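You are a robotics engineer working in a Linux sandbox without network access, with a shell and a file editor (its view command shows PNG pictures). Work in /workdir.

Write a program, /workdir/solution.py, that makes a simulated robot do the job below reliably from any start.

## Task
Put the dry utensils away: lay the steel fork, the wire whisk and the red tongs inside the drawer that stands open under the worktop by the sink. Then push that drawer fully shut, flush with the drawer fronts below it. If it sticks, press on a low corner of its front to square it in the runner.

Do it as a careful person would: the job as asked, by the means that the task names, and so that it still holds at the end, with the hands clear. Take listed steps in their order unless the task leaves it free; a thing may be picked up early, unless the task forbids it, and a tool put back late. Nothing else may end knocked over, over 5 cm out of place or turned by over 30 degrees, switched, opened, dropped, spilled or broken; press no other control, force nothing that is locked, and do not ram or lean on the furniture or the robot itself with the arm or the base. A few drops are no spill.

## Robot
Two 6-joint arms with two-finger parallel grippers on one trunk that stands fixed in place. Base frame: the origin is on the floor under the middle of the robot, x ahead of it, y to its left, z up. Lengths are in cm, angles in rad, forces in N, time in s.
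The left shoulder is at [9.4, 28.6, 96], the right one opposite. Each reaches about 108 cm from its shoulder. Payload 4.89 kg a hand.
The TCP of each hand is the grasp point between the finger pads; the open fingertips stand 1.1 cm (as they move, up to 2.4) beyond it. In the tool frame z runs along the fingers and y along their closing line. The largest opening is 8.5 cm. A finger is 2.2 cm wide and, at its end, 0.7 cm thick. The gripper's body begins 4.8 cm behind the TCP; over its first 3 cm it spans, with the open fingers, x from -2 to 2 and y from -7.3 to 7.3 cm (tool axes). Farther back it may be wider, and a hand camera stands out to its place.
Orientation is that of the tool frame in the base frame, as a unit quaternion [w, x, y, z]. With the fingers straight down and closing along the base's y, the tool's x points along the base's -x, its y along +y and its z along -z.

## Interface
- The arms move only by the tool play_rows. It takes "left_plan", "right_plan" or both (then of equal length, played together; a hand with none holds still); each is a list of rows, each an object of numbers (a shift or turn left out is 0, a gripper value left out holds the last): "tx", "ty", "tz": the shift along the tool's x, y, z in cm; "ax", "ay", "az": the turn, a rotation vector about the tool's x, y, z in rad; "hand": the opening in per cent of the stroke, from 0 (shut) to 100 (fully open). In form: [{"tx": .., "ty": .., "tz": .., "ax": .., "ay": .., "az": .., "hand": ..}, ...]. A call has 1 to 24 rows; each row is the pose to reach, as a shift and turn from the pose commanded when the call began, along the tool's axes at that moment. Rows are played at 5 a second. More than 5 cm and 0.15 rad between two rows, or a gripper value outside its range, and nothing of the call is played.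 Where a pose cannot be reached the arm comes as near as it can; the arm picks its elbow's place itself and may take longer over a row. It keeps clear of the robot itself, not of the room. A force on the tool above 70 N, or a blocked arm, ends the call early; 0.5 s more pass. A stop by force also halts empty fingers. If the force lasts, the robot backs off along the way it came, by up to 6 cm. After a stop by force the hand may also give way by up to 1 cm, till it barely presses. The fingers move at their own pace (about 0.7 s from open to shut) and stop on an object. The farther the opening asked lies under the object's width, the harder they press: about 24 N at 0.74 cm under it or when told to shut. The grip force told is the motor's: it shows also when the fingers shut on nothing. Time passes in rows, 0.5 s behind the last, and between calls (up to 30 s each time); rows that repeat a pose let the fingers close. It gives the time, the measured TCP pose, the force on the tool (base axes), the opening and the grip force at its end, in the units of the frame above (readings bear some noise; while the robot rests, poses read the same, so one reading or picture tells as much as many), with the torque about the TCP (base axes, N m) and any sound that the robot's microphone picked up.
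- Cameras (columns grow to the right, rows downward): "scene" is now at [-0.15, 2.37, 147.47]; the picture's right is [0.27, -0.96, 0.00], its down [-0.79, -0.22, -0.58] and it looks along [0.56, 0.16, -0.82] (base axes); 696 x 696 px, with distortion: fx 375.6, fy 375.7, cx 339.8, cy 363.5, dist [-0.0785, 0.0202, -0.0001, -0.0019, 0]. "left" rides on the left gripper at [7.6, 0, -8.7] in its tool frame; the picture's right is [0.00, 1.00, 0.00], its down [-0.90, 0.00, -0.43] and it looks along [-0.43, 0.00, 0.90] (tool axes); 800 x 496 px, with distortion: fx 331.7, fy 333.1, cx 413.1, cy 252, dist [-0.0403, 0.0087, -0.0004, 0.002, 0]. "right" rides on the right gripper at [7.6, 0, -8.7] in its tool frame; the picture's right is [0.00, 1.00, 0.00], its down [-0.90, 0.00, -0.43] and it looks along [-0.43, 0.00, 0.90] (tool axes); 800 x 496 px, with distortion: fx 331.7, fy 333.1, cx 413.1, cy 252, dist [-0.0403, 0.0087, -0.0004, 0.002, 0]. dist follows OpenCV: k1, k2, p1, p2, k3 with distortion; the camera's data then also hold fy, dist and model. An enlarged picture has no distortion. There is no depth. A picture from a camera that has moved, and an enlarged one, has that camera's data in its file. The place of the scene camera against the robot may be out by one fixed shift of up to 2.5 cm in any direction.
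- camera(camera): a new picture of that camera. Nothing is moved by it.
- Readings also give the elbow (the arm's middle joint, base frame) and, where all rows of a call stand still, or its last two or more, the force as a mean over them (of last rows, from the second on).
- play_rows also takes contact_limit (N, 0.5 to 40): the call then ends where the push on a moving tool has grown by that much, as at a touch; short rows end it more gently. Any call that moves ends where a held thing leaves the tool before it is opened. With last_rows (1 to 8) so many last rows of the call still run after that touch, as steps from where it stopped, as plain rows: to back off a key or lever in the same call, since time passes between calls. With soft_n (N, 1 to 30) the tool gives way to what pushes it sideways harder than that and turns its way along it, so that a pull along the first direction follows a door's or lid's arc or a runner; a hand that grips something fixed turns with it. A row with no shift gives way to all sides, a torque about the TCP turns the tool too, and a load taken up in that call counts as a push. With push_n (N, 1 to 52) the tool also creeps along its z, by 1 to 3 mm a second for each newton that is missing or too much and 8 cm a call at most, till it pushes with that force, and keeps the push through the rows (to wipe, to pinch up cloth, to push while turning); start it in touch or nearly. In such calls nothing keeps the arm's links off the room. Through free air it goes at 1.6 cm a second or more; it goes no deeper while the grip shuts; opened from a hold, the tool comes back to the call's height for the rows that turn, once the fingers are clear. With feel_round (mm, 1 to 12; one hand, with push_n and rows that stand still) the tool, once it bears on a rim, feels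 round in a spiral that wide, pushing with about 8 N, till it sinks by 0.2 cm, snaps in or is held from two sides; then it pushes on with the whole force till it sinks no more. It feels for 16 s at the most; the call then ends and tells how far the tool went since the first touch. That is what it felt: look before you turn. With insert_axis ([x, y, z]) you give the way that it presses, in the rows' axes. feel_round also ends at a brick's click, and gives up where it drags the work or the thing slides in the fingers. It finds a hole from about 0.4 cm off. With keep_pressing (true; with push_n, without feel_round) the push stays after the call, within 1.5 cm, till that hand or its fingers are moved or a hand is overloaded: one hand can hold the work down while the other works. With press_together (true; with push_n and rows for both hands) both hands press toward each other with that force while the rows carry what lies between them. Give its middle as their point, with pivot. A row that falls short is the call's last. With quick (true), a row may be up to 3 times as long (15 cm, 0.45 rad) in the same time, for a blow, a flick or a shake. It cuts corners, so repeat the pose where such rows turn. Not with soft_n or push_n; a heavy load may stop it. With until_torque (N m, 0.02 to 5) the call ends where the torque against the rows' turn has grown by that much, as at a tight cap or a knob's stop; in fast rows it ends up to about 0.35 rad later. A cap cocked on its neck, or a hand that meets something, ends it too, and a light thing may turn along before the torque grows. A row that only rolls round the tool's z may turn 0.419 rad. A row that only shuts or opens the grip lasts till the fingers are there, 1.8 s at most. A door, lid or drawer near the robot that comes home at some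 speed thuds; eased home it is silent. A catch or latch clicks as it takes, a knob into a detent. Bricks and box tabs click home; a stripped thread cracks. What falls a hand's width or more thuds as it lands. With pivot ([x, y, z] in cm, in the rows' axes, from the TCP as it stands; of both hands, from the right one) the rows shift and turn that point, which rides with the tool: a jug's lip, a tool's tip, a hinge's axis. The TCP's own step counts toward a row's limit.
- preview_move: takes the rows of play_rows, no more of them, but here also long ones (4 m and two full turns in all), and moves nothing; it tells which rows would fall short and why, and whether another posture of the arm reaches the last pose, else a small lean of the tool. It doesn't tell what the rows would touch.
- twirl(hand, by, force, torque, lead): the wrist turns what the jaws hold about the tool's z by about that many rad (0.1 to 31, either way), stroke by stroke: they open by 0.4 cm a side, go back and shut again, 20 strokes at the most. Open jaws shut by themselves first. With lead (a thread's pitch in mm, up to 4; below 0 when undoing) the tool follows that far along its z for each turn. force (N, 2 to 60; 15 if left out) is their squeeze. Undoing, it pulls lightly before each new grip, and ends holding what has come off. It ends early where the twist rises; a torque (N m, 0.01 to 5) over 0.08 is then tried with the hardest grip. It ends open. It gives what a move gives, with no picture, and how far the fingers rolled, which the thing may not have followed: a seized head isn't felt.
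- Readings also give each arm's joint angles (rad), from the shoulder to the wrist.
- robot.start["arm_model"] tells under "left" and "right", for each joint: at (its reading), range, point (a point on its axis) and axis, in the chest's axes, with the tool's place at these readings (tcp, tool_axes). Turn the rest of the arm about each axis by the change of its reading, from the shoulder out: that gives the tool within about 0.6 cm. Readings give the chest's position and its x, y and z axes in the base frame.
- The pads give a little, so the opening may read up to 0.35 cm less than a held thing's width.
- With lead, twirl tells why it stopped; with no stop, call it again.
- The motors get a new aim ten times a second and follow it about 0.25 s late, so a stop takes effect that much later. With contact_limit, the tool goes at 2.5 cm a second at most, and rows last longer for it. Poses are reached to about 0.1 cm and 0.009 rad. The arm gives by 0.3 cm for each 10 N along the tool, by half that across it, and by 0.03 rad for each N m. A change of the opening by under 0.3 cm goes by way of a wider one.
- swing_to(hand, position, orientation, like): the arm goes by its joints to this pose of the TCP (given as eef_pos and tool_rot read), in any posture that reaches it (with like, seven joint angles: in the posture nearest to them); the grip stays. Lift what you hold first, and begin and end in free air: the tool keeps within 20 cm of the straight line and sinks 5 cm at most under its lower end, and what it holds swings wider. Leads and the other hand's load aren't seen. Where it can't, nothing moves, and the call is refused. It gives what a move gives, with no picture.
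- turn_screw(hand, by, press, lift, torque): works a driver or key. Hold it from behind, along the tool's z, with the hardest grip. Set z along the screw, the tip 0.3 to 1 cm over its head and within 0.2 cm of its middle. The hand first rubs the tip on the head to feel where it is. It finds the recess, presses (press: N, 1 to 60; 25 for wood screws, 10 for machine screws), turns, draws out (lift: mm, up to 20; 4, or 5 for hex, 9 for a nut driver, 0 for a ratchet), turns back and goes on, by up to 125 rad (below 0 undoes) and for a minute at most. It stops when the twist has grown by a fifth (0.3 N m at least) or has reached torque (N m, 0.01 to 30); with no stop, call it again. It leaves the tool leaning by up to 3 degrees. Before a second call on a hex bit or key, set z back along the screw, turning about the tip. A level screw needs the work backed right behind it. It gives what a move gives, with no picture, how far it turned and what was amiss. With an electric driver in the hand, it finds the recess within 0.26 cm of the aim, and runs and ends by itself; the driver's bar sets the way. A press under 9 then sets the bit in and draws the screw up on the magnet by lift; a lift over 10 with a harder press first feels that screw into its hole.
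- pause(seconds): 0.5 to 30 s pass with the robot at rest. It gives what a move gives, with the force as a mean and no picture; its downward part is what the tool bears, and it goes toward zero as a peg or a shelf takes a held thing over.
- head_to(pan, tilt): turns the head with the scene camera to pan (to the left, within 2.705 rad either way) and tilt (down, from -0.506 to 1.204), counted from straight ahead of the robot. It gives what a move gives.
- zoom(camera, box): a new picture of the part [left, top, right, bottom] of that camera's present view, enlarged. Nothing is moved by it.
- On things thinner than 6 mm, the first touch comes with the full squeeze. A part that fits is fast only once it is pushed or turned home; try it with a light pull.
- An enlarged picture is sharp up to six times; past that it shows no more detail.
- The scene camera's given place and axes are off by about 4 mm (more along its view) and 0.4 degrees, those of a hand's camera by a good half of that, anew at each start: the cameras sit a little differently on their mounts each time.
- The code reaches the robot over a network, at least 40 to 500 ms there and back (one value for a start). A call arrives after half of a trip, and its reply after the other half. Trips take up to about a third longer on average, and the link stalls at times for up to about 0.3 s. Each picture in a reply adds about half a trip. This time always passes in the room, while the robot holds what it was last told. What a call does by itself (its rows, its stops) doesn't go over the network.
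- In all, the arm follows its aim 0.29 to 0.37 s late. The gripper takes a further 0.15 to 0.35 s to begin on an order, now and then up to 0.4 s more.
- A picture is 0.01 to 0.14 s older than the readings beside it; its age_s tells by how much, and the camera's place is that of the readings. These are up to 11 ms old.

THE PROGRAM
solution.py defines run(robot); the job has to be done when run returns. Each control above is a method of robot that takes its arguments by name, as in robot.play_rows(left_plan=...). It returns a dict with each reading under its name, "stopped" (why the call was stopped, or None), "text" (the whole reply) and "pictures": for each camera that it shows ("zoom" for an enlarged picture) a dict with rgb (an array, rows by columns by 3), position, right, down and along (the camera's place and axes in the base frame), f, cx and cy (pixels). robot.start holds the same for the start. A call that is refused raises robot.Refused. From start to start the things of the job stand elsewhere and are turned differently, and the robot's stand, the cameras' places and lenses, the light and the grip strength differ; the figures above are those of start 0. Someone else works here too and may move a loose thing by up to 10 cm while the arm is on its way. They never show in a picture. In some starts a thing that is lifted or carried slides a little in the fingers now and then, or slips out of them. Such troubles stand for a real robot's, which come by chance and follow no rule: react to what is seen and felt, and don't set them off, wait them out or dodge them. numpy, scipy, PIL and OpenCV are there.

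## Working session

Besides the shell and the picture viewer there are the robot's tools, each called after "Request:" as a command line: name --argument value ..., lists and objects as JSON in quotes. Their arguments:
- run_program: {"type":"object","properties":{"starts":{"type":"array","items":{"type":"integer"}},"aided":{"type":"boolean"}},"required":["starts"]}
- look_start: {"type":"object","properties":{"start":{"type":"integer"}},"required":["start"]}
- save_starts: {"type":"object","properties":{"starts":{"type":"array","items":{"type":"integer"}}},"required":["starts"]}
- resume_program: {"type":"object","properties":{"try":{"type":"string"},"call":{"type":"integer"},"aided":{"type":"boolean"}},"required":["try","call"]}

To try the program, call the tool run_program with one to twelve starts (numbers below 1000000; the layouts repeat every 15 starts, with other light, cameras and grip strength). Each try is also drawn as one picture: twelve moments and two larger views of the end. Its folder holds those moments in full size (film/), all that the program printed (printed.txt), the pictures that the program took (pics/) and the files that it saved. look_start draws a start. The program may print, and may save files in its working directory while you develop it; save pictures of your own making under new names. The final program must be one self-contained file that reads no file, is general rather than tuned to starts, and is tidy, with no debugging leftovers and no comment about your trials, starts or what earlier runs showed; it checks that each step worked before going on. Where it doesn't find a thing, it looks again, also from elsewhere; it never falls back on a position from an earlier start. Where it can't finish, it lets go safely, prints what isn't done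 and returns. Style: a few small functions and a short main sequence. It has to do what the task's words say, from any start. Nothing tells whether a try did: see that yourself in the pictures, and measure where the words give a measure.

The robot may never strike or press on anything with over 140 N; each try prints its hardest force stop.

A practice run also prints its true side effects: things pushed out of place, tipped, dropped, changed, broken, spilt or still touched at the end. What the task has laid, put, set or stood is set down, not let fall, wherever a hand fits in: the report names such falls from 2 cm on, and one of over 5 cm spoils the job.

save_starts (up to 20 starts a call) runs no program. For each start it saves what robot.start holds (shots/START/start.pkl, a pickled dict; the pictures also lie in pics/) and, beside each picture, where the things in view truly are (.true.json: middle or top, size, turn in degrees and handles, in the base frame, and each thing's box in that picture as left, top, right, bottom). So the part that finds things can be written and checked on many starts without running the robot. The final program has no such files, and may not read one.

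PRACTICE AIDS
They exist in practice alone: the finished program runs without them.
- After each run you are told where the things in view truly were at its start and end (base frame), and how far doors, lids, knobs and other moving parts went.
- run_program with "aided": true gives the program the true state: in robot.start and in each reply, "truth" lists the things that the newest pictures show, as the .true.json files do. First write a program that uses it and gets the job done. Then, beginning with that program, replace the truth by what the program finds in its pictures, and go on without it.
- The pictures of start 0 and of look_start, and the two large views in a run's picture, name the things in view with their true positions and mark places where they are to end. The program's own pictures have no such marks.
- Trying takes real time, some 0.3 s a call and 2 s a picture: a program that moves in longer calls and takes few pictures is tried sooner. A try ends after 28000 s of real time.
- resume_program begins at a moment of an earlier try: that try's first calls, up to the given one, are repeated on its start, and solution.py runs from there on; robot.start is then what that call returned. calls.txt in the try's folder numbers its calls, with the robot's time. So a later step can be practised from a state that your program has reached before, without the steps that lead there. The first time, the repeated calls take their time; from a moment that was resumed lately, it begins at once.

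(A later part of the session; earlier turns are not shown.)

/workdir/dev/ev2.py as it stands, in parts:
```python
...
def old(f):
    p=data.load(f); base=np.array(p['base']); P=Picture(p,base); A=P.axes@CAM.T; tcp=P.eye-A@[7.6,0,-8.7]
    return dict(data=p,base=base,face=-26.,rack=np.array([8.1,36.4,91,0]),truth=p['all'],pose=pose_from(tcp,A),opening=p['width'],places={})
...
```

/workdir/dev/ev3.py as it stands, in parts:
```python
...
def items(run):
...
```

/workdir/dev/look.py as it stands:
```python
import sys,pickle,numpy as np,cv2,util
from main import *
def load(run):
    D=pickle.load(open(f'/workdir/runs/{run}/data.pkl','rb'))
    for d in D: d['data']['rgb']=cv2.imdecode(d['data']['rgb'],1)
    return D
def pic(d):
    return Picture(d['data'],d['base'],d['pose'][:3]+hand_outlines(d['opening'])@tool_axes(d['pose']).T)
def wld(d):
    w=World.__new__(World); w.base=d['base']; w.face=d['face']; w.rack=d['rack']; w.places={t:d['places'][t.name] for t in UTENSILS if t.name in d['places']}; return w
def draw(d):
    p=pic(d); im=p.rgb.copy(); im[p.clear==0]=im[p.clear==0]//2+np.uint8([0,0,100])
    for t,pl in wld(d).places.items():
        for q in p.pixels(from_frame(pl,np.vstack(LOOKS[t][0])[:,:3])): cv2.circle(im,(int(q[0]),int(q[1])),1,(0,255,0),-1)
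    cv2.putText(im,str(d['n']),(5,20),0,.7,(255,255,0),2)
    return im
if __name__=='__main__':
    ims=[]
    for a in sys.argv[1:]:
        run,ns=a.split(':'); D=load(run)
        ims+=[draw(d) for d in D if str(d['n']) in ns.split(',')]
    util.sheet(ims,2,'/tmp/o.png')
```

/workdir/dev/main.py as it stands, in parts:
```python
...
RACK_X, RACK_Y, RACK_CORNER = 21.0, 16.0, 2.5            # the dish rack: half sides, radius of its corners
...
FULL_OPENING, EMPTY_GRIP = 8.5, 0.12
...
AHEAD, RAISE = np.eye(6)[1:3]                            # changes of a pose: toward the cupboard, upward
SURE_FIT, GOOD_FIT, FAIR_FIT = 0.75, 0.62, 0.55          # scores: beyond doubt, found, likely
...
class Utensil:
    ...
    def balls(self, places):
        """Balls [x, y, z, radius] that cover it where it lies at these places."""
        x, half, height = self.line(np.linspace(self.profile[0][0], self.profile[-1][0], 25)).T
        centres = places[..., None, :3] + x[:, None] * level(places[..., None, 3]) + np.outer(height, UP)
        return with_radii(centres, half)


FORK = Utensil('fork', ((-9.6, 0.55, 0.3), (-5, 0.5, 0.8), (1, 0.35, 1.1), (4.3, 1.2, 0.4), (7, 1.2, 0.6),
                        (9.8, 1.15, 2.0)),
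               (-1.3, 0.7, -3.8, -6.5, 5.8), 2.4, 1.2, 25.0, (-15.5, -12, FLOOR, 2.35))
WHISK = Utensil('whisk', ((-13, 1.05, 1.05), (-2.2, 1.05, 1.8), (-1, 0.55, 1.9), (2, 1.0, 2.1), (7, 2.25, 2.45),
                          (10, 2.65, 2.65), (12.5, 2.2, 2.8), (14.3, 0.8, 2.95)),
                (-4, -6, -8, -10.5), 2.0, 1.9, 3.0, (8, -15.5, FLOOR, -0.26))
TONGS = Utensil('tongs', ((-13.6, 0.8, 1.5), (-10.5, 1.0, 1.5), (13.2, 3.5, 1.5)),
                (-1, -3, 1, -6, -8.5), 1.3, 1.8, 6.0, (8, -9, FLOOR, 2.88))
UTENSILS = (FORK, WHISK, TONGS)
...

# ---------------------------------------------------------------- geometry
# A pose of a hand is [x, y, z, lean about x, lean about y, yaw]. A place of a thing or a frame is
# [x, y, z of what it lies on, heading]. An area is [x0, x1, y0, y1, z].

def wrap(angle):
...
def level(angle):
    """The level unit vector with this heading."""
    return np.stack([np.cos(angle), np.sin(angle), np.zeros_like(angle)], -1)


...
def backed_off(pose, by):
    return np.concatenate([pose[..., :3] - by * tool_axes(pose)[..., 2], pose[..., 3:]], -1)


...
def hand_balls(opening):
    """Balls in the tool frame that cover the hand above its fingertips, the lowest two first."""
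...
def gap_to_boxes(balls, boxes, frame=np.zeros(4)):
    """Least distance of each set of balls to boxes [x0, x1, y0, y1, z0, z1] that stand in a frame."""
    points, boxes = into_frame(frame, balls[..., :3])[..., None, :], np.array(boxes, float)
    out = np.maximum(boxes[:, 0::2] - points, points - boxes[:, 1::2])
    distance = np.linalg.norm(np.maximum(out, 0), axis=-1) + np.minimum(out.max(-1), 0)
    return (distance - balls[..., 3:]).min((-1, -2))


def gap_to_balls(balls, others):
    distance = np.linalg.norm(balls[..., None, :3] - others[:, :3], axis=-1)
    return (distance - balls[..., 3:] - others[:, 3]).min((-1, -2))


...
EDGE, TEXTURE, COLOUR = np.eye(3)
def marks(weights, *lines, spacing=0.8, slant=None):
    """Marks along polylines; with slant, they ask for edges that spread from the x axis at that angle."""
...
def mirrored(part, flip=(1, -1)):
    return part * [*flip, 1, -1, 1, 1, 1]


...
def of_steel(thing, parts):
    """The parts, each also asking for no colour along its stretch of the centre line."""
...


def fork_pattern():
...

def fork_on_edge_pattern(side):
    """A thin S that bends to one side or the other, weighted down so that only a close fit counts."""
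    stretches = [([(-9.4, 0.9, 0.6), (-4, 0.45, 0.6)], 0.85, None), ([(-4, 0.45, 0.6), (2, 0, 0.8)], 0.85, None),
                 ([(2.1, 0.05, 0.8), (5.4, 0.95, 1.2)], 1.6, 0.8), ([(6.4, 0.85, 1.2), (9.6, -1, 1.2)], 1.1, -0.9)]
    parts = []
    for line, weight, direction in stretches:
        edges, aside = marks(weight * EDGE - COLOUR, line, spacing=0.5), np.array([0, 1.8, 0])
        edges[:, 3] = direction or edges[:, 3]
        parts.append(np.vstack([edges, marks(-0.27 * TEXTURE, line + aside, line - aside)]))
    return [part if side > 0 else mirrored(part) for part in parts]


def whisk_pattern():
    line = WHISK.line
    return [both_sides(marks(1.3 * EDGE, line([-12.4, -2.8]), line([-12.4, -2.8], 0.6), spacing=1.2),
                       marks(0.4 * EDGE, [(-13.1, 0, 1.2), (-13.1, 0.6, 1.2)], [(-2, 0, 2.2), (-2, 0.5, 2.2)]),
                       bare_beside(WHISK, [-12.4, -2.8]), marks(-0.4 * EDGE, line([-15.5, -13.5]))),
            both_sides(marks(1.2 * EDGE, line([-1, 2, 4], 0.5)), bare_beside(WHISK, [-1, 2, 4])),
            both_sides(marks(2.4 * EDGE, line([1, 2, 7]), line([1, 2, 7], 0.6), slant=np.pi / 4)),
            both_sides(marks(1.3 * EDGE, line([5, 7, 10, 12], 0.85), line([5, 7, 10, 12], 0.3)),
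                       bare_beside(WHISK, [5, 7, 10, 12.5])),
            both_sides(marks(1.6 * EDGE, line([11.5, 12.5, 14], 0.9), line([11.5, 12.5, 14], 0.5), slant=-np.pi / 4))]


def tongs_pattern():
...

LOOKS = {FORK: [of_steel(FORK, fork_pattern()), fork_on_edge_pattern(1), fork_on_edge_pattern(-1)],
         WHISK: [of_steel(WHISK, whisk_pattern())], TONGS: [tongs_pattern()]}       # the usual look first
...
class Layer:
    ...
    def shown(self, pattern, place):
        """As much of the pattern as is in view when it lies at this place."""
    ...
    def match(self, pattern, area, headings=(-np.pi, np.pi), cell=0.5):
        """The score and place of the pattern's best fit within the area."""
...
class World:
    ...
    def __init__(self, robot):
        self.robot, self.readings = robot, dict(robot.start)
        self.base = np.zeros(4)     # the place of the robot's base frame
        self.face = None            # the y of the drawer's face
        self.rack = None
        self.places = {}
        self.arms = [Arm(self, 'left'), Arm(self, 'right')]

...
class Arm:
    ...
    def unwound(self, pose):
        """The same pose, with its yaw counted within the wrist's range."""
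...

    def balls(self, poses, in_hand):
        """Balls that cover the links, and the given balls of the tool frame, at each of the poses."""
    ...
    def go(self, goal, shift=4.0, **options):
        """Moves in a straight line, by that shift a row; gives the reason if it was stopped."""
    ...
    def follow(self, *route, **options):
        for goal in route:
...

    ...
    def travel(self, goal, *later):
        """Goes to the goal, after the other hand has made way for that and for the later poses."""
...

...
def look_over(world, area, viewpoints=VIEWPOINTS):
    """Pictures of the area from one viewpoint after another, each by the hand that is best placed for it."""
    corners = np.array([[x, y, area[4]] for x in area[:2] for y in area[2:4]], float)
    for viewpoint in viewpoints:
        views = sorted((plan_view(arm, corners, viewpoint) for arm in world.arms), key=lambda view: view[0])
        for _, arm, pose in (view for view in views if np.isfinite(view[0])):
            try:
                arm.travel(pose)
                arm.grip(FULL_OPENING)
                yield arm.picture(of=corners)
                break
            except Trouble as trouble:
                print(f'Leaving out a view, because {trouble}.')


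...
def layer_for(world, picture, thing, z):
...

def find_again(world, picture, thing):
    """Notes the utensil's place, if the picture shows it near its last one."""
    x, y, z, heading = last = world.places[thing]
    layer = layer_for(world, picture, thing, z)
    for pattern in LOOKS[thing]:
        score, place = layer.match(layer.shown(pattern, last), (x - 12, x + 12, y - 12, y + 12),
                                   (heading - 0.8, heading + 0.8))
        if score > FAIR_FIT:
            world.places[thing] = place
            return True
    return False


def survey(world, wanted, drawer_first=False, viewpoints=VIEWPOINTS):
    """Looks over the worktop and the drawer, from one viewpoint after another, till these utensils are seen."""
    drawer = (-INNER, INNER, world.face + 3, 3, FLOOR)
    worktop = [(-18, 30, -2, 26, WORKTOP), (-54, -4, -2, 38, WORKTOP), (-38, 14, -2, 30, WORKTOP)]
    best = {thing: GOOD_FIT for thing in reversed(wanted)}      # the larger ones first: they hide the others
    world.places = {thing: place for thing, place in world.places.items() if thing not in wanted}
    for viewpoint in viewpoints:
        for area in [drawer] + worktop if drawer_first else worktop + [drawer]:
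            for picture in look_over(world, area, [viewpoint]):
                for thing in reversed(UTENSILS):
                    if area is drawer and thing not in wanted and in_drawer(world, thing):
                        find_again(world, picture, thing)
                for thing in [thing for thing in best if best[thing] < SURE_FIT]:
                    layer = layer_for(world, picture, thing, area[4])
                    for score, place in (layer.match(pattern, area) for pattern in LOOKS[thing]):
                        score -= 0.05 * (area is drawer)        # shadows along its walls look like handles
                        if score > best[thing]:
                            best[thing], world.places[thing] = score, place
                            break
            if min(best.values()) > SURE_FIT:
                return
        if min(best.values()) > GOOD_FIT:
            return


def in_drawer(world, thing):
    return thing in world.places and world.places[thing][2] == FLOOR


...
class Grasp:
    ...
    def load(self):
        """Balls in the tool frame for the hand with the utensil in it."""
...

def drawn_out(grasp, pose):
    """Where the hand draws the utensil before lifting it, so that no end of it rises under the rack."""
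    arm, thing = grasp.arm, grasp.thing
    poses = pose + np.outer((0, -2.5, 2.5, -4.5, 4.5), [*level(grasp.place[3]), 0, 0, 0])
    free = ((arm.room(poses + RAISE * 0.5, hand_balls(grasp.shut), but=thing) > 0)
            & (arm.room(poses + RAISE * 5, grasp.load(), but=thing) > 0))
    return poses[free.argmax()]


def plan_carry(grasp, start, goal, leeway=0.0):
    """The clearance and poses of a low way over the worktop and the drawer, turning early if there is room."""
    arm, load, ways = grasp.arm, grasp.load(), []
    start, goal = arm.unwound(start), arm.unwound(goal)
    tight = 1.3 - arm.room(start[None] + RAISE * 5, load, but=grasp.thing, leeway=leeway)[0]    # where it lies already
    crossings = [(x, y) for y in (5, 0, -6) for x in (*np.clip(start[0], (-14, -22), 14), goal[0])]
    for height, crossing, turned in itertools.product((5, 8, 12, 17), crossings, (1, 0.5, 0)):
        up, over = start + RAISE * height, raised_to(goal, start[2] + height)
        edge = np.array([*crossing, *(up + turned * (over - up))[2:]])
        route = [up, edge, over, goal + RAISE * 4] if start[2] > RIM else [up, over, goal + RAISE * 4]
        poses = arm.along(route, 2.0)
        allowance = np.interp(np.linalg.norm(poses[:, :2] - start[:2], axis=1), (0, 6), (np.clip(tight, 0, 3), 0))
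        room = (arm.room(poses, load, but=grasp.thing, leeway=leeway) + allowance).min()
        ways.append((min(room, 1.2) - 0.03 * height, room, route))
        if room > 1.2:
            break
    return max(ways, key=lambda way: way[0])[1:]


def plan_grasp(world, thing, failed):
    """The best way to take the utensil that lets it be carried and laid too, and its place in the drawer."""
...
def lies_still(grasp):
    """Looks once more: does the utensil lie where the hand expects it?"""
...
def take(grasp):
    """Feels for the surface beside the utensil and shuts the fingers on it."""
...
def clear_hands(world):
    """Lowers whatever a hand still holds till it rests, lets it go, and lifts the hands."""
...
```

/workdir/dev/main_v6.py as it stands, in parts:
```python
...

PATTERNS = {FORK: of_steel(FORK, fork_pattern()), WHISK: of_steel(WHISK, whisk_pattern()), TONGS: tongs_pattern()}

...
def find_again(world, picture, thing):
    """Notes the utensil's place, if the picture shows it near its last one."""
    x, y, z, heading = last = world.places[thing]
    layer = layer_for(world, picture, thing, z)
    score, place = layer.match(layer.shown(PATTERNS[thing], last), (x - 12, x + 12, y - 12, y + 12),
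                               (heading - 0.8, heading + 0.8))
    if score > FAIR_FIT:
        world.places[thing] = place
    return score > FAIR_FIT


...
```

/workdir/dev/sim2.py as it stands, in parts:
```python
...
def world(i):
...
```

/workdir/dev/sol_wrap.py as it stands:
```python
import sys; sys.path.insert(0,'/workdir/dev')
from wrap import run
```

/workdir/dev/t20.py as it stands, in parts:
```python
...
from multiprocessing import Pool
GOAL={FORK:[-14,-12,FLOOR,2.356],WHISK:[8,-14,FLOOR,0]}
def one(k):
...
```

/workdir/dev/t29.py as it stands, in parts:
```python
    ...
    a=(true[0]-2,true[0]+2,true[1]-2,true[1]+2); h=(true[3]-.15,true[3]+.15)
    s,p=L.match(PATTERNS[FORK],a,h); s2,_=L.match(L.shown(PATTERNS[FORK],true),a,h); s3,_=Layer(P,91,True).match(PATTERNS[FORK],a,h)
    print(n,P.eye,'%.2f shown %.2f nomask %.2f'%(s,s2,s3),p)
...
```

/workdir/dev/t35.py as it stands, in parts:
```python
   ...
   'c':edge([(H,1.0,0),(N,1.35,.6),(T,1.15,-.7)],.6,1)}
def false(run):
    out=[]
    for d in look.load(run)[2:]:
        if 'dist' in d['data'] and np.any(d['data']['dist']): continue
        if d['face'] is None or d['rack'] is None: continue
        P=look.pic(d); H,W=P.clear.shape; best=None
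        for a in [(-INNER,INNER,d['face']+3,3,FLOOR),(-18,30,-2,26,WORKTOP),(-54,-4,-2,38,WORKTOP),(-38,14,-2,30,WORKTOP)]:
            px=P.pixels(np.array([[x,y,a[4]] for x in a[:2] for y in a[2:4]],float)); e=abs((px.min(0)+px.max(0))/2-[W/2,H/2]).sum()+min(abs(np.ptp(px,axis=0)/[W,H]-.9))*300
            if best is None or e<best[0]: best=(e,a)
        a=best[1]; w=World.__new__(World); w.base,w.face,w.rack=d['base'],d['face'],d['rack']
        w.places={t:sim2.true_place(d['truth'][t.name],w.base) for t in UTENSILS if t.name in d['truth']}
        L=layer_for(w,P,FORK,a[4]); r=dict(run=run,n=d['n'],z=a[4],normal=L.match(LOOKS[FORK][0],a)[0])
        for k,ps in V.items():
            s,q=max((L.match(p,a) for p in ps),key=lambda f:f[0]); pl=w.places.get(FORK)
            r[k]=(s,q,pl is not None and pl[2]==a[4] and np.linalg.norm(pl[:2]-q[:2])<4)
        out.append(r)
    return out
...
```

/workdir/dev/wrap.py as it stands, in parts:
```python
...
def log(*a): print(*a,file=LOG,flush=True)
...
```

```bash
cd /workdir/dev; export OMP_NUM_THREADS=1 OPENBLAS_NUM_THREADS=1; python - <<'E'
s=open('main.py').read(); old=open('main_v6.py').read()
def rep(a,b):
    global s
    assert s.count(a)==1,(a,s.count(a)); s=s.replace(a,b)
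a=s.index('def fork_on_edge_pattern'); b=s.index('def whisk_pattern')
s=s[:a]+'''def fork_on_edge_pattern():
    """A thin S; its neck and tines ask for more slant than they have, so that straight lines don't fit."""
    handle = marks(0.93 * EDGE - COLOUR, [(-9.4, 0.9, 0.6), (-4, 0.45, 0.6), (2, 0, 0.8)], spacing=0.5)
    neck = marks(1.27 * EDGE - COLOUR, [(2.1, 0.05, 0.8), (5.4, 0.95, 1.2)], spacing=0.5)
    tines = marks(1.1 * EDGE - COLOUR, [(6.4, 0.85, 1.2), (9.6, -1, 1.2)], spacing=0.5)
    neck[:, 3], tines[:, 3] = 0.6, -0.7
    aside = np.array([0, 1.8, 0])
    return [np.vstack([part, marks(-0.3 * TEXTURE, ends + aside, ends - aside),
                       marks(-COLOUR, ends + aside / 3, ends - aside / 3)])
            for part, ends in ((part, part[[0, -1], :3]) for part in (handle, neck, tines))]


'''+s[b:]
a=s.index('LOOKS = {'); b=s.index('\n\n\n# ------',a)
s=s[:a]+"PATTERNS = {FORK: of_steel(FORK, fork_pattern()), WHISK: of_steel(WHISK, whisk_pattern()), TONGS: tongs_pattern()}"+s[b:]
a=s.index('def find_again'); b=s.index('def in_drawer'); a0=old.index('def find_again'); b0=old.index('def in_drawer')
s=s[:a]+old[a0:b0]+s[b:]
rep("layer.shown(PATTERNS[thing], last)","layer.shown(world.looks[thing], last)")
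rep("        self.places = {}\n","        self.places = {}            # of the utensils\n        self.looks = {}             # the pattern by which each was found\n")
rep('''def survey(world, wanted''','''def find_fork_on_edge(world, views):
    """A fork that is nowhere seen lying flat may have come to rest on either of its edges."""
    best, pattern = SURE_FIT, fork_on_edge_pattern()
    for (picture, area), look in itertools.product(views, (pattern, [mirrored(part) for part in pattern])):
        score, place = layer_for(world, picture, FORK, area[4]).match(look, area)
        if score > best:
            best, world.places[FORK], world.looks[FORK] = score, place, look


def survey(world, wanted''')
rep('''    for viewpoint in viewpoints:
        for area in [drawer] + worktop if drawer_first else worktop + [drawer]:
            for picture in look_over(world, area, [viewpoint]):
''','''    views = []
    for viewpoint in viewpoints:
        for area in [drawer] + worktop if drawer_first else worktop + [drawer]:
            for picture in look_over(world, area, [viewpoint]):
                views.append((picture, area))
''')
rep("best[thing], world.places[thing] = score, place","best[thing], world.places[thing], world.looks[thing] = score, place, PATTERNS[thing]")
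rep('''        if min(best.values()) > GOOD_FIT:
            return

''','''        if min(best.values()) > GOOD_FIT:
            return
    if FORK in wanted and FORK not in world.places:
        find_fork_on_edge(world, views)

''')
open('main.py','w').write(s)
s=open('t35.py').read()
a=s.index('H=['); b=s.index('def false')
s=s[:a]+"V={'a':[fork_on_edge_pattern(),[mirrored(x) for x in fork_on_edge_pattern()]]}\n"+s[b:]
open('t35.py','w').write(s.replace('LOOKS[FORK][0]','PATTERNS[FORK]'))
E
sed -i 's/LOOKS\[\([a-zA-Z]*\)\]\[0\]/PATTERNS[\1]/g' look.py raw.py ev3.py ev2.py t32.py
awk 'length>120' main.py; python t35.py '020*' '021*' '022*' '023*' '024*' '025*' | awk '{printf "%s ; ", $0} END {print ""}'; python t9.py; python t32.py | tail -1
```

```text
t199 95  | 0.85 [0.  0.2] 4 ; t199 100  | 0.78 [0.1 0.4] 1 ; t199 102  | 0.75 [ 0.1 -0.1] -1 ; t199 112  | 0.74 [0.3 0.1] -1 ; t199 114  | 0.69 [ 0.2 -0.5] -2 ; t199 121  | 0.73 [0.2 0.3] 0 ; t199 124  | 0.76 [ 0.8 -0.2] -0 ; t206 205  | 0.76 [ 0.6 -0.2] 2 ; t206 211  | 0.69 [ 0.1 -0.1] -2 ; t206 213  | 0.77 [ 0.1 -0.6] 0 ; t206 223  | 0.79 [ 0.  -0.7] -1 ; t206 225  | 0.83 [ 0.4 -0.5] 1 ; t206 231  | 0.81 [-0.  -0.6] -1 ; t206 234  | 0.81 [-0.2 -0.6] 1 ; 2016 161  | 0.69 [ 0.8 -0.3] 3 ; 2016 194  | 0.79 [ 1.  -0.3] 0 ; 2016 203  | 0.87 [0.2 0.4] -0 ; 2016 215  | 0.87 [ 0.4 -0.4] 1 ; t108 79  | 0.84 [0.1 0.1] 1 ; t108 88  | 0.79 [-0.8  0.2] -0 ; t108 99  | 0.84 [-0.2  0.4] 1 ; t108 127  | 0.68 [0.6 0.3] -3 ; t108 130  | 0.66 [ 0.6 -0.2] -2 ; t108 134  | 0.43 [4.4 3.7] -6 ; t108 153  | 0.78 [0.2 0.2] 1 ; t108 163  | 0.69 [-0.5  0.4] -1 ; t108 172  | 0.82 [0.8 0. ] -1 ; a 179 [0.49 0.65 0.7 ] 020115:32 0.72 [ -49   21   91 -104] 024167:15 0.70 [ -49   22   91 -105] 024168:73 0.70 [-50  38  91  92] 024174:13 0.69 [ -49   22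   91 -105] 022148:84 0.69 [-13  23  91 -27] 020108:149 0.69 [-49  38  91  90] ;   on the flat fork 81 [0.67 0.77 0.85] beats normal 13 ; 
 0 | l -1.3 f3 p  0 r  0 o3.2 -> [-14 -12 135] turn  -36 h 8 1.4s | l -4.0 f3 p  0 r  0 o5.2 -> [  8 -15 345] turn  127 h 5 0.4s | l -1.0 f0 p  0 r  0 o7.0 -> [  8  -9 165] turn  153 h 5 1.5s 
 1 | l -1.3 f3 p  0 r  0 o3.2 -> [-14 -12 135] turn  -40 h 5 0.9s | r -4.0 f3 p  0 r-25 o5.2 -> [  8 -15 345] turn  162 h 5 1.5s | l -1.0 f3 p 25 r  0 o7.0 -> [ 10  -9 165] turn   -3 h 5 6.2s 
 2 | l -1.3 f0 p  0 r  0 o3.2 -> [-14 -12 330] turn  -33 h 5 0.9s | r -4.0 f0 p  0 r 18 o5.2 -> [  8 -15 345] turn    7 h 5 1.0s | l -1.0 f3 p 25 r  0 o7.0 -> [ 10  -9 165] turn   -9 h 5 6.2s 
 3 | r -1.3 f3 p-12 r  0 o3.2 -> [-14 -12 135] turn  -25 h 5 0.8s | r -4.0 f0 p  0 r  0 o5.2 -> [  8 -15 345] turn  -34 h 5 0.5s | r -1.0 f3 p  0 r  0 o7.0 -> [  8  -9 165] turn  -15 h 5 2.5s 
 4 | l -1.3 f0 p  0 r  0 o3.2 -> [-14 -12 330] turn  -22 h12 2.0s | l -4.0 f3 p  0 r  0 o5.2 -> [  8 -15 345] turn  181 h 5 1.0s | l -1.0 f3 p  0 r  0 o7.0 -> [  8  -9 165] turn   16 h 5 1.5s 
 5 | r -1.3 f3 p-12 r  0 o3.2 -> [-14 -12 135] turn  -40 h 5 1.1s | r -4.0 f3 p  0 r  0 o5.2 -> [  8 -15 345] turn   -4 h 5 0.6s | l -1.0 f0 p  0 r  0 o7.0 -> [  8  -9 165] turn   -7 h 5 1.8s 
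 6 | l -1.3 f3 p 25 r  0 o3.2 -> [-14 -12 330] turn  142 h 5 1.0s | r -4.0 f0 p  0 r  0 o5.2 -> [  8 -15 345] turn  -30 h 5 0.5s | r -1.0 f3 p 12 r  0 o7.0 -> [ 10  -9 165] turn -171 h 5 5.6s 
 7 | l -1.3 f3 p-12 r  0 o3.2 -> [-14 -12 135] turn   37 h 5 1.6s | r -4.0 f3 p  0 r  0 o5.2 -> [  8 -15 345] turn   -3 h 5 0.4s | l -1.0 f0 p  0 r  0 o7.0 -> [  8  -9 165] turn  168 h 5 2.2s 
 8 | l -1.3 f3 p-12 r  0 o3.2 -> [-14 -12 315] turn  -45 h 5 1.1s | r -4.0 f3 p  0 r 18 o5.2 -> [  8 -15 345] turn  -11 h 5 0.6s | l -1.0 f3 p  0 r  0 o7.0 -> [  8  -9 165] turn  -19 h 5 1.8s 
 9 | l -1.3 f3 p  0 r  0 o3.2 -> [-14 -12 135] turn  -38 h 5 0.9s | r -4.0 f0 p  0 r 12 o5.2 -> [  8 -15 345] turn   -5 h 5 0.6s | l -1.0 f3 p 25 r  0 o7.0 -> [ 10  -9 165] turn  -39 h 5 6.2s 
10 | l -1.3 f3 p  0 r  0 o3.2 -> [-14 -12 135] turn  -45 h 8 1.5s | r -4.0 f3 p  0 r-12 o5.2 -> [  8 -15 345] turn  161 h 5 1.1s | l -1.0 f0 p-12 r  0 o7.0 -> [ 8 -9  0] turn   -1 h 5 4.7s 
11 | l -1.3 f0 p  0 r  0 o3.2 -> [-14 -12 330] turn  -19 h 8 1.1s | l -4.0 f0 p  0 r  0 o5.2 -> [  8 -15 345] turn    6 h 5 0.5s | l -1.0 f0 p  0 r  0 o7.0 -> [  8  -9 165] turn  133 h 5 2.0s 
12 | l -1.3 f0 p  0 r  0 o3.2 -> [-14 -12 135] turn  -11 h 8 1.8s | r -4.0 f0 p  0 r  0 o5.2 -> [  8 -15 345] turn  -33 h 5 0.5s | r -1.0 f0 p  0 r  0 o7.0 -> [  8  -9 165] turn  167 h 5 5.4s 
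13 | l -1.3 f0 p 25 r  0 o3.2 -> [-14 -12 135] turn  -53 h 5 2.1s | r -4.0 f3 p  0 r-12 o5.2 -> [  8 -15 345] turn  167 h 5 0.9s | r -1.0 f3 p  0 r  0 o7.0 -> [  8  -9 165] turn  -26 h 5 2.0s 
14 | l -1.3 f0 p  0 r  0 o3.2 -> [-14 -12 330] turn  -23 h 8 1.5s | r -4.0 f0 p-12 r 25 o5.2 -> [  8 -15 345] turn  -12 h 5 1.5s | r -1.0 f0 p  0 r  6 o7.0 -> [  8  -9 165] turn  169 h 5 6.6s 
left -6.5 0 0.20943951023931956 0.0 2.232608695652174
```

```bash
cd /workdir/dev; export OMP_NUM_THREADS=1 OPENBLAS_NUM_THREADS=1; sed -i 's/WHISK:\[8,-14,FLOOR,0\]/WHISK:[8,-15,FLOOR,-.26]/' t20.py; time python t20.py; time python t31.py | tail -12
```

```text
7 fork [-16.  27.  98.] left -6.5 p-50 r0 6s
6 fork [ -30.   29. -172.] left -1.3 p50 r-6 2s
[-14 -12 135][  8 -15 345] [-14 -12 135][  8 -15 345] [-14 -12 330][  8 -15 345] [-14 -12 135][  8 -15 345] [-14 -12 330][  8 -15 345] [-14 -12 135][  8 -15 345] [-14 -12 330][  8 -15 345] [-14 -12 135][  8 -15 345] [-14 -12 315][  8 -15 345] [-14 -12 135][  8 -15 345] [-14 -12 135][  8 -15 345] [-14 -12 330][  8 -15 345] [-14 -12 135][  8 -15 345] [-14 -12 135][  8 -15 345] [-14 -12 330][  8 -15 345]
near none [] awk [0.   1.01 1.83] gap [0.37 0.84 1.22 1.57] overlap 0 time [ 3.41  7.64 12.44]
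wild none [] awk [0.   0.63 1.31] gap [-1.25  0.26  0.49  1.12] overlap 1 time [ 4.21 10.8  25.89]
real	2m49.605s
user	5m21.412s
sys	0m8.444s

real	3m11.496s
user	6m3.673s
sys	0m6.764s
```

```bash
cd /workdir/dev; export OMP_NUM_THREADS=1 OPENBLAS_NUM_THREADS=1; cat > t37.py <<'E'
# the fork shifted so that an end lies under the rack: is there a plan?
import sys,importlib
if len(sys.argv)>1: sys.modules['main']=importlib.import_module(sys.argv[1])
from sim2 import *
from multiprocessing import Pool
import main
def one(k):
    r=np.random.default_rng(k); i=k%15; w=world(i); th=FORK; p0=w.places[th].copy()
    for _ in range(400):
        p=p0+[*(r.uniform(4,10)*level(np.array(r.uniform(0,6.3))))[:2],0,0]; b=th.balls(p); g=gap_to_boxes(b,[[-RACK_X,RACK_X,-RACK_Y,RACK_Y,-9,13]],w.rack)
        if -5<g<-.5 and gap_to_boxes(b,[[-41,-32,31,42,0,99]])>.3 and all(gap_to_balls(b,o.balls(q))>.3 for o,q in w.places.items() if o is not th): break
    else: return
    w.places[th]=p; t=time.time(); head='%d %s %.1f '%(i,(p[[0,1,3]]*[1,1,57.3]).round(),g)
    try: g,goal=plan_grasp(w,th,[])
    except Trouble: return head+'NONE %.0fs'%(time.time()-t)
    pose=g.pose(p); d=np.linalg.norm(main.drawn_out(g,pose)-pose) if hasattr(main,'drawn_out') else 0
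    return head+'%s %.1f p%.0f r%.0f draw %.1f %.0fs'%(g.arm.side,g.grip,g.pitch*57.3,g.roll*57.3,d,time.time()-t)
with Pool(2) as p: A=[x for x in p.map(one,range(45),chunksize=1) if x]
print('\n'.join(A))
E
python t37.py > /tmp/new.txt; python t37.py main_v6 > /tmp/old.txt; paste /tmp/new.txt <(sed 's/.*\] \S* //' /tmp/old.txt)
```

```text
0 [-19.  24. 171.] -3.0 left -1.3 p12 r0 draw 4.5 2s	left -1.3 p12 r0 draw 0.0 1s
1 [-22.  24. 175.] -0.8 left -1.3 p0 r0 draw 2.5 1s	left -1.3 p0 r0 draw 0.0 1s
2 [-19.  23.   3.] -4.0 left -1.3 p0 r0 draw 0.0 1s	left -1.3 p0 r0 draw 0.0 1s
3 [-20.  29. 160.] -2.1 right -1.3 p0 r-18 draw 2.5 2s	right -1.3 p0 r-25 draw 0.0 3s
4 [-20.  35.  -8.] -3.5 left -1.3 p0 r0 draw 4.5 1s	left -1.3 p0 r0 draw 0.0 1s
5 [-19.  25. 175.] -4.0 left -1.3 p25 r0 draw 4.5 2s	left -1.3 p38 r0 draw 0.0 5s
6 [ -20.   26. -172.] -2.6 left 0.7 p50 r0 draw 4.5 2s	left -1.3 p38 r-18 draw 0.0 16s
7 [-11.  14.  98.] -1.8 left -1.3 p0 r0 draw 0.0 1s	left -1.3 p0 r0 draw 0.0 1s
8 [-21.  23.   0.] -2.9 left -1.3 p-12 r0 draw 4.5 2s	left -1.3 p-12 r0 draw 0.0 1s
10 [ -21.   29. -180.] -2.4 left -1.3 p12 r0 draw 2.5 2s	left -1.3 p12 r0 draw 0.0 1s
11 [-22.  24. -11.] -1.8 left -1.3 p0 r0 draw 2.5 1s	left -1.3 p0 r0 draw 0.0 0s
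13 [ -21.   19. -172.] -0.7 right -1.3 p0 r0 draw 2.5 1s	right -1.3 p0 r0 draw 0.0 1s
14 [-18.  24.  -7.] -3.7 left -1.3 p-12 r0 draw 0.0 1s	left -1.3 p-12 r0 draw 0.0 1s
0 [-22.  26. 171.] -0.9 left -1.3 p0 r0 draw 2.5 1s	left -1.3 p0 r0 draw 0.0 1s
1 [-22.  24. 175.] -1.4 left -1.3 p0 r0 draw 2.5 1s	left -1.3 p0 r0 draw 0.0 0s
2 [-19.  29.   3.] -4.6 left -1.3 p0 r0 draw 0.0 1s	left -1.3 p0 r0 draw 0.0 1s
3 [-19.  26. 160.] -2.6 right 0.7 p0 r-18 draw 4.5 5s	right 0.7 p0 r-18 draw 0.0 3s
4 [-18.  24.  -8.] -3.8 left -1.3 p-12 r0 draw 0.0 2s	left -1.3 p-12 r0 draw 0.0 1s
5 [-19.  26. 175.] -3.6 left -1.3 p38 r0 draw 4.5 2s	left -1.3 p38 r-6 draw 0.0 13s
6 [ -19.   25. -172.] -3.8 left -1.3 p50 r0 draw 4.5 2s	left -1.3 p38 r-18 draw 0.0 23s
7 [-11.  18.  98.] -2.7 left -1.3 p-25 r0 draw 0.0 3s	left -1.3 p-25 r0 draw 0.0 2s
8 [-23.  27.   0.] -0.5 left -1.3 p-25 r0 draw 2.5 1s	left -1.3 p-25 r0 draw 0.0 2s
10 [ -21.   21. -180.] -1.6 left -1.3 p12 r0 draw 2.5 1s	left -1.3 p12 r0 draw 0.0 1s
11 [-22.  22. -11.] -1.1 left -1.3 p0 r0 draw 2.5 1s	left -1.3 p0 r0 draw 0.0 0s
13 [ -20.   20. -172.] -2.0 left -1.3 p12 r0 draw 4.5 1s	left -1.3 p12 r0 draw 0.0 1s
14 [-21.  21.  -7.] -0.9 left -1.3 p0 r0 draw 4.5 1s	left -1.3 p0 r0 draw 0.0 1s
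0 [-19.  24. 171.] -2.9 left -1.3 p12 r0 draw 4.5 2s	left -1.3 p12 r0 draw 0.0 1s
1 [-22.  24. 175.] -1.0 left -1.3 p0 r0 draw 2.5 1s	left -1.3 p0 r0 draw 0.0 1s
2 [-16.  20.   3.] -1.0 left -1.3 p-12 r0 draw 0.0 1s	left -1.3 p-12 r0 draw 0.0 1s
3 [-19.  25. 160.] -2.0 right 0.7 p0 r-12 draw 4.5 2s	right 0.7 p0 r-12 draw 0.0 1s
4 [-21.  24.  -8.] -2.3 left -1.3 p0 r0 draw 2.5 1s	left -1.3 p0 r0 draw 0.0 1s
5 [-21.  23. 175.] -2.4 left -1.3 p25 r0 draw 2.5 1s	left -1.3 p25 r0 draw 0.0 1s
6 [ -22.   23. -172.] -1.1 left -1.3 p38 r0 draw 2.5 1s	left -1.3 p38 r0 draw 0.0 2s
7 [-11.  18.  98.] -2.4 left -1.3 p-25 r0 draw 0.0 2s	left -1.3 p-25 r0 draw 0.0 2s
8 [-23.  26.   0.] -1.3 left -1.3 p-25 r0 draw 2.5 2s	left -1.3 p-25 r0 draw 0.0 2s
10 [ -22.   24. -180.] -0.7 left -1.3 p0 r0 draw 2.5 1s	left -1.3 p0 r0 draw 0.0 1s
11 [-22.  26. -11.] -1.5 left -1.3 p0 r0 draw 2.5 1s	left -1.3 p0 r0 draw 0.0 1s
13 [ -19.   29. -172.] -3.6 left -1.3 p25 r0 draw 4.5 2s	left -1.3 p38 r0 draw 0.0 3s
14 [-18.  22.  -7.] -1.7 left -1.3 p-12 r0 draw 0.0 1s	left -1.3 p-12 r0 draw 0.0 1s
```

```bash
cd /workdir/dev; export OMP_NUM_THREADS=1 OPENBLAS_NUM_THREADS=1; python - <<'E'
s=open('main.py').read()
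a=s.index('def drawn_out'); b=s.index('def plan_carry')
s=s[:a]+'''def drawn_out(grasp, pose):
    """Where the hand draws the utensil before lifting it, so that no end of it rises under the rack."""
    arm, thing, shifts = grasp.arm, grasp.thing, np.array([0, -2.5, 2.5, -4.5, 4.5, -6.5, 6.5])
    poses = pose + np.outer(shifts, [*level(grasp.place[3]), 0, 0, 0])
    room = np.minimum(arm.room(poses + RAISE * 5, grasp.load(), but=thing), 0) - 0.1 * abs(shifts)
    possible = arm.room(poses + RAISE * 0.5, hand_balls(grasp.shut), but=thing) > 0
    return poses[np.where(possible & possible[0], room, -np.inf).argmax()]


'''+s[b:]
open('main.py','w').write(s)
E
python t37.py | awk '{print $1, $(NF-6), $(NF-4), $(NF-3), $(NF-1)}' | tr '\n' ';'; python t9.py | md5sum; cd ..; cp dev/sol_wrap.py solution.py
```

```text
0 left p12 r0 4.5;1 left p0 r0 2.5;2 left p0 r0 4.5;3 right p0 r-18 2.5;4 left p0 r0 4.5;5 left p25 r0 4.5;6 left p50 r0 2.5;7 left p0 r0 4.5;8 left p-12 r0 4.5;10 left p12 r0 2.5;11 left p0 r0 2.5;13 right p0 r0 2.5;14 left p-12 r0 6.5;0 left p0 r0 2.5;1 left p0 r0 2.5;2 left p0 r0 4.5;3 right p0 r-12 2.5;4 left p-12 r0 6.5;5 left p38 r0 4.5;6 left p50 r0 4.5;7 left p-25 r0 2.5;8 left p-25 r0 2.5;10 left p12 r0 2.5;11 left p0 r0 2.5;13 left p12 r0 4.5;14 left p0 r0 2.5;0 left p12 r0 4.5;1 left p0 r0 2.5;2 left p-12 r0 0.0;3 right p0 r-12 4.5;4 left p0 r0 2.5;5 left p25 r0 2.5;6 left p38 r0 2.5;7 left p-25 r0 2.5;8 left p-25 r0 2.5;10 left p0 r0 2.5;11 left p0 r0 2.5;13 left p25 r0 4.5;14 left p-12 r0 6.5;c0fc124d7259f9a95a8250367cfcbab4  -
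```

```bash
cd /workdir/dev; cat > wrap_edge.py <<'E'
"""dev: first tips the fork over with a leaning hand, then runs the job"""
import wrap,main
from wrap import *
_fr=main.find_rack
def tip(w):
    _fr(w); main.survey(w,list(UTENSILS))
    for n,(ro,grip,pitch) in enumerate([(25,0.7,25),(35,-1.3,0),(25,-1.3,0),(35,.7,25)]*3):
        if FORK not in w.places: break
        opts=[]
        for arm in w.arms:
            for flip in (0,np.pi):
                for sp in (1,-1):
                    for sr in (1,-1):
                        g=Grasp(arm,FORK,w.places[FORK],grip,flip,np.radians(pitch*sp),np.radians(ro*sr),1.2); pose=g.pose(g.place)
                        poses=np.array([backed_off(pose,by) for by in (0.3,4,9,13)]+[pose+RAISE*6])
                        room=arm.room(poses,np.vstack([hand_balls(g.opening),hand_balls(g.shut)[:2]]),but=FORK).min()
                        opts.append((min(room,.8)-.001*np.linalg.norm((arm.unwound(pose)-arm.pose())*[1,1,1,0,0,20]),len(opts),g))
        room,_,g=max(opts)
        if room<.3: continue
        arm=g.arm
        try:
            for _ in range(3):
                pose=g.pose(w.places[FORK]); g.place=w.places[FORK]; arm.travel(backed_off(pose,13),pose); arm.grip(FULL_OPENING)
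                if lies_still(g): break
            arm.grip(g.opening); arm.follow(backed_off(g.pose(w.places[FORK]),5)); lies_still(g)
            main.take(g); start=arm.pose(); arm.go(start+RAISE*3,shift=.8); arm.go(start+RAISE*4,shift=.2); o=arm.opening
            goal=g.pose(w.places[FORK],upright=True) if o<.5 else start
            arm.go(goal+RAISE*3); arm.go(goal,shift=.5,contact_limit=5); arm.grip(3); arm.follow(backed_off(arm.pose(),13)); arm.grip(FULL_OPENING)
            ok=find_again(w,arm.picture(),FORK); z=S['truth']['fork']['centre'][2]; log('tip',n,o,z)
            if abs(z-92.1)>.12: print('tipped',z); break
            if not ok: main.survey(w,[FORK])
        except Trouble as t:
            log('tip',t); main.clear_hands(w); main.survey(w,[FORK])
    log('=========== job')
main.find_rack=tip
E
cat > ../solution.py <<'E'
import sys; sys.path.insert(0,'/workdir/dev')
from wrap_edge import run
E
cat digest.py
```

```text
import sys,glob,re
for f in sorted(glob.glob('/workdir/runs/'+sys.argv[1]+'/log.txt')):
    L=open(f).read().split('\n'); out=[]
    for l in L:
        m=re.match(r'\s+match (\w+) ([\d.]+) .*?(?:err (\S+) (\S+) (\S+)deg)? [\d.]+s',l)
        if m:
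            n,s=m[1],float(m[2]); ok=m[3] and abs(float(m[3]))<2.5 and abs(float(m[4]))<1.2 and abs(float(m[5]))<12
            if n=='other': out.append('%.2f'%s)
            elif ok: out.append(n[0]+'%.2f'%s if s<.72 else n[0])
            elif s>.5: out.append('!%s%.2f'%(n[0],s)+('' if m[3] else '?'))
        elif 'TROUBLE' in l or 'SHORT' in l: out.append('\n   ['+l[:110]+']')
        elif '< plan_grasp' in l: out.append('<'+re.sub(r'\s+',' ',l.split('plan_grasp ')[1]).replace('pitch ','p').replace('roll ','r').replace('flip ','f').split(' goal')[0]+'>')
        elif '< push' in l or l.startswith('end'): out.append(l.split('< ')[-1])
        elif 'heard' in l and 'click' not in l: out.append('('+l.split()[0]+' '+re.search(r"heard: ([^']*)",l)[1]+')')
        elif 'stop:' in l and 'TOUCH' not in l and 'None' not in l and 'click' not in l: out.append('{'+l[:80]+'}')
    print(f.split('/')[3],' '.join(out))
```

Request:
run_program --starts '[214,221,225,227,236,239]' --aided true

```text
start 214: the program ran to its end; ended at 926 s after 496 calls; force stops 0; side effects: none; picture: runs/033_start214/film.png
truly, at the start (base frame, cm): fork middle [60.2, 53.7, 92.1], turned -53.0 degrees; top sink drawer inside top [59.2, 18.4, 76.8], turned -45.0 degrees; whisk middle [69.2, 17.3, 93.7], turned 119.0 degrees; tongs middle [47.6, 37.8, 92.5], turned 104.0 degrees; top sink drawer middle [54.5, 13.7, 78.7], slid to 30.0 (shut 0.0, open 47.5); sponge middle [58.0, 69.3, 92.6]
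truly, at the end (base frame, cm): fork middle [60.3, 53.8, 91.9], turned -59.0 degrees; top sink drawer inside top [59.2, 18.4, 76.8], turned -45.0 degrees; whisk middle [53.6, 1.4, 79.4], turned -61.0 degrees; tongs middle [56.7, 6.4, 78.2], turned 120.0 degrees; top sink drawer middle [54.5, 13.7, 78.7], slid to 30.0 (shut 0.0, open 47.5)
truly, parts that move: top sink drawer slides from 0 (shut) to 475 (open) mm: 300 at the start, 300 to 300 on the way, 300 at the end; second sink drawer slides from 0 (shut) to 475 (open) mm: 0 at the start, 0 to 0 on the way, 0 at the end
tipped 91.9
Looking again, because the fork could not be seen at the same place again.
Looking again, because the fork could not be seen at the same place again.
Looking again, because the fork could not be seen at the same place again.
Looking again, because the fork could not be seen at the same place again.
Looking again, because the fork could not be seen at the same place again.
Looking again, because the fork could not be seen at the same place again.
Looking again, because the fork could not be seen at the same place again.
Looking again, because the fork could not be seen at the same place again.
Looking again, because the fork could not be seen at the same place again.
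Looking again, because the fork could not be seen at the same place again.
Looking again, because the fork could not be seen at the same place again.
Looking again, because the fork could not be seen at the same place again.
Looking again, because the fork could not be seen at the same place again.
Looking again, because the fork could not be seen at the same place again.
Looking again, because the fork could not be seen at the same place again.
Looking again, because the fork could not be seen at the same place again.
Looking again, because the fork could not be seen at the same place again.
Looking again, because the fork could not be seen at the same place again.
Looking again, because the fork could not be seen at the same place again.
Looking again, because the fork could not be seen at the same place again.
Not done: laying the fork in the drawer.
Not done: shutting the drawer.

start 221: the program ran to its end; ended at 492 s after 277 calls; force stops 0; side effects: none; picture: runs/033_start221/film.png
truly, at the start (base frame, cm): fork middle [51.9, 48.1, 92.1], turned -56.0 degrees; top sink drawer inside top [59.2, 11.3, 76.8], turned -45.0 degrees; whisk middle [68.9, 12.7, 93.7], turned -66.0 degrees; tongs middle [46.4, 31.6, 92.3], turned -13.0 degrees; top sink drawer middle [54.5, 6.6, 78.7], slid to 30.0 (shut 0.0, open 47.5); sponge middle [58.0, 62.2, 92.6]; dish brush middle [74.2, 60.1, 93.0], turned 25.0 degrees; washing-up liquid middle [69.3, 76.4, 102.2], turned -45.0 degrees; dish rack middle [89.8, 30.4, 97.3], turned -45.0 degrees
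truly, at the end (base frame, cm): fork middle [60.5, 33.5, 77.6], turned -71.0 degrees; whisk middle [74.8, 15.0, 79.4], turned -60.0 degrees; tongs middle [77.6, 20.2, 78.2], turned 120.0 degrees; top sink drawer middle [75.7, 27.9, 78.7], slid to -0.0 (shut 0.0, open 47.5); second sink drawer middle [75.7, 27.9, 64.1], slid to -0.0 (shut 0.0, open 47.5)
truly, parts that move: top sink drawer slides from 0 (shut) to 475 (open) mm: 300 at the start, -0 to 300 on the way, -0 at the end; second sink drawer slides from 0 (shut) to 475 (open) mm: 0 at the start, 0 to 0 on the way, -0 at the end; third sink drawer slides from 0 (shut) to 475 (open) mm: 0 at the start, 0 to 0 on the way, 0 at the end
tipped 91.9
The drawer is shut.

start 225: the program ran to its end; ended at 983 s after 482 calls; force stops 0; side effects: none; picture: runs/033_start225/film.png
truly, at the start (base frame, cm): fork middle [55.6, 54.2, 92.1], turned 126.0 degrees; top sink drawer inside top [59.2, 18.4, 76.8], turned -45.0 degrees; whisk middle [64.2, 22.7, 93.7], turned 173.0 degrees; tongs middle [41.7, 39.7, 92.5], turned -33.0 degrees; top sink drawer middle [54.5, 13.7, 78.7], slid to 30.0 (shut 0.0, open 47.5); dish rack middle [89.8, 37.5, 97.3], turned -45.0 degrees; sponge middle [58.0, 69.3, 92.6]; dish brush middle [74.2, 67.2, 93.0], turned 25.0 degrees
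truly, at the end (base frame, cm): fork middle [54.4, 55.9, 91.9], turned 126.0 degrees; top sink drawer inside top [59.2, 18.4, 76.8], turned -45.0 degrees; whisk middle [53.7, 0.5, 79.4], turned -60.0 degrees; tongs middle [57.3, 3.6, 78.2], turned 120.0 degrees; top sink drawer middle [54.5, 13.7, 78.7], slid to 30.0 (shut 0.0, open 47.5)
truly, parts that move: top sink drawer slides from 0 (shut) to 475 (open) mm: 300 at the start, 300 to 300 on the way, 300 at the end; second sink drawer slides from 0 (shut) to 475 (open) mm: 0 at the start, 0 to 0 on the way, 0 at the end
tipped 91.9
Looking again, because the fork could not be seen at the same place again.
Looking again, because the fork could not be seen at the same place again.
Looking again, because the fork could not be seen at the same place again.
Looking again, because the fork could not be seen at the same place again.
Looking again, because the fork could not be seen at the same place again.
Looking again, because the fork could not be seen at the same place again.
Looking again, because the fork could not be seen at the same place again.
Looking again, because the fork could not be seen at the same place again.
Looking again, because the fork could not be seen at the same place again.
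Looking again, because the fork could not be seen at the same place again.
Looking again, because the fork could not be seen at the same place again.
Looking again, because the fork could not be seen at the same place again.
Looking again, because the fork could not be seen at the same place again.
Looking again, because the fork could not be seen at the same place again.
Looking again, because the fork could not be seen at the same place again.
Looking again, because the fork could not be seen at the same place again.
Looking again, because the fork could not be seen at the same place again.
Looking again, because the fork could not be seen at the same place again.
Looking again, because the fork could not be seen at the same place again.
Looking again, because the fork could not be seen at the same place again.
Not done: laying the fork in the drawer.
Not done: shutting the drawer.

start 227: the program ran to its end; ended at 572 s after 299 calls; force stops 0; side effects: none; picture: runs/033_start227/film.png
truly, at the start (base frame, cm): fork middle [77.4, 28.1, 92.1], turned -42.0 degrees; top sink drawer inside top [80.4, -2.8, 76.8], turned -45.0 degrees; whisk middle [94.5, -8.9, 93.7], turned -67.0 degrees; tongs middle [67.0, 28.6, 92.5], turned 129.0 degrees; top sink drawer middle [75.7, -7.5, 78.7], slid to 30.0 (shut 0.0, open 47.5)
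truly, at the end (base frame, cm): fork middle [82.7, 18.3, 76.9], turned -76.0 degrees; whisk middle [96.6, 1.7, 79.2], turned -62.0 degrees; tongs middle [99.8, 3.6, 78.2], turned 120.0 degrees; top sink drawer middle [96.9, 13.8, 78.7], slid to -0.0 (shut 0.0, open 47.5); second sink drawer middle [96.9, 13.8, 64.1], slid to -0.0 (shut 0.0, open 47.5)
truly, parts that move: top sink drawer slides from 0 (shut) to 475 (open) mm: 300 at the start, -0 to 300 on the way, -0 at the end; second sink drawer slides from 0 (shut) to 475 (open) mm: 0 at the start, 0 to 0 on the way, -0 at the end; third sink drawer slides from 0 (shut) to 475 (open) mm: 0 at the start, 0 to 0 on the way, 0 at the end
Looking again, because the fingers missed the fork.
The drawer is shut.

start 236: the program ran to its end; ended at 503 s after 295 calls; force stops 0; side effects: none; picture: runs/033_start236/film.png
truly, at the start (base frame, cm): fork middle [51.9, 48.1, 92.1], turned -56.0 degrees; top sink drawer inside top [59.2, 11.3, 76.8], turned -45.0 degrees; whisk middle [68.9, 12.7, 93.7], turned -66.0 degrees; tongs middle [46.4, 31.6, 92.3], turned -13.0 degrees; top sink drawer middle [54.5, 6.6, 78.7], slid to 30.0 (shut 0.0, open 47.5); sponge middle [58.0, 62.2, 92.6]; dish brush middle [74.2, 60.1, 93.0], turned 25.0 degrees; washing-up liquid middle [69.3, 76.4, 102.2], turned -45.0 degrees; dish rack middle [89.8, 30.4, 97.3], turned -45.0 degrees
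truly, at the end (base frame, cm): fork middle [61.2, 33.9, 77.6], turned -71.0 degrees; whisk middle [75.2, 15.5, 79.4], turned -61.0 degrees; tongs middle [77.7, 19.7, 78.2], turned 121.0 degrees; top sink drawer middle [75.7, 27.9, 78.7], slid to -0.0 (shut 0.0, open 47.5); second sink drawer middle [75.7, 27.9, 64.1], slid to -0.0 (shut 0.0, open 47.5)
truly, parts that move: top sink drawer slides from 0 (shut) to 475 (open) mm: 300 at the start, 0 to 300 on the way, -0 at the end; second sink drawer slides from 0 (shut) to 475 (open) mm: 0 at the start, 0 to 0 on the way, -0 at the end; third sink drawer slides from 0 (shut) to 475 (open) mm: 0 at the start, 0 to 0 on the way, 0 at the end
tipped 91.9
The drawer is shut.

start 239: the program ran to its end; ended at 870 s after 424 calls; force stops 0; side effects: none; picture: runs/033_start239/film.png
truly, at the start (base frame, cm): fork middle [82.8, 22.2, 92.1], turned -52.0 degrees; top sink drawer inside top [87.5, -9.8, 76.8], turned -45.0 degrees; whisk middle [100.5, -10.6, 93.7], turned -47.0 degrees; tongs middle [73.7, 10.6, 92.5], turned -49.0 degrees; top sink drawer middle [82.8, -14.5, 78.7], slid to 30.0 (shut 0.0, open 47.5)
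truly, at the end (base frame, cm): fork middle [89.6, 12.6, 77.6], turned -79.0 degrees; whisk middle [103.5, -5.9, 79.2], turned -63.0 degrees; tongs middle [106.7, -2.9, 78.2], turned 120.0 degrees; top sink drawer middle [104.0, 6.7, 78.7], slid to -0.0 (shut 0.0, open 47.5); second sink drawer middle [104.0, 6.7, 64.1], slid to -0.0 (shut 0.0, open 47.5)
truly, parts that move: top sink drawer slides from 0 (shut) to 475 (open) mm: 300 at the start, -0 to 300 on the way, -0 at the end; second sink drawer slides from 0 (shut) to 475 (open) mm: 0 at the start, 0 to 0 on the way, -0 at the end; tap spout turns from 0 (shut) to 60 (open) degrees: 0 at the start, 0 to 0 on the way, 0 at the end; tap lever turns from 0 (shut) to 40 (open) degrees: 0 at the start, 0 to 0 on the way, 0 at the end; third sink drawer slides from 0 (shut) to 475 (open) mm: 0 at the start, 0 to 0 on the way, 0 at the end
tipped 91.9
Looking again, because the fork could not be seen at the same place again.
Looking again, because the fork could not be seen at the same place again.
Looking again, because the fork could not be seen at the same place again.
Looking again, because the fork could not be seen at the same place again.
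Looking again, because the fork could not be seen at the same place again.
Looking again, because the fork could not be seen at the same place again.
Looking again, because the fork could not be seen at the same place again.
Looking again, because the fork could not be seen at the same place again.
Looking again, because the fork could not be seen at the same place again.
Looking again, because the fork could not be seen at the same place again.
Looking again, because the whisk could not be seen at the same place again.
Looking again, because the whisk could not be seen at the same place again.
Looking again, because the whisk could not be seen at the same place again.
Looking again, because the fork could not be seen at the same place again.
Looking again, because the fork could not be seen at the same place again.
The drawer is shut.
```

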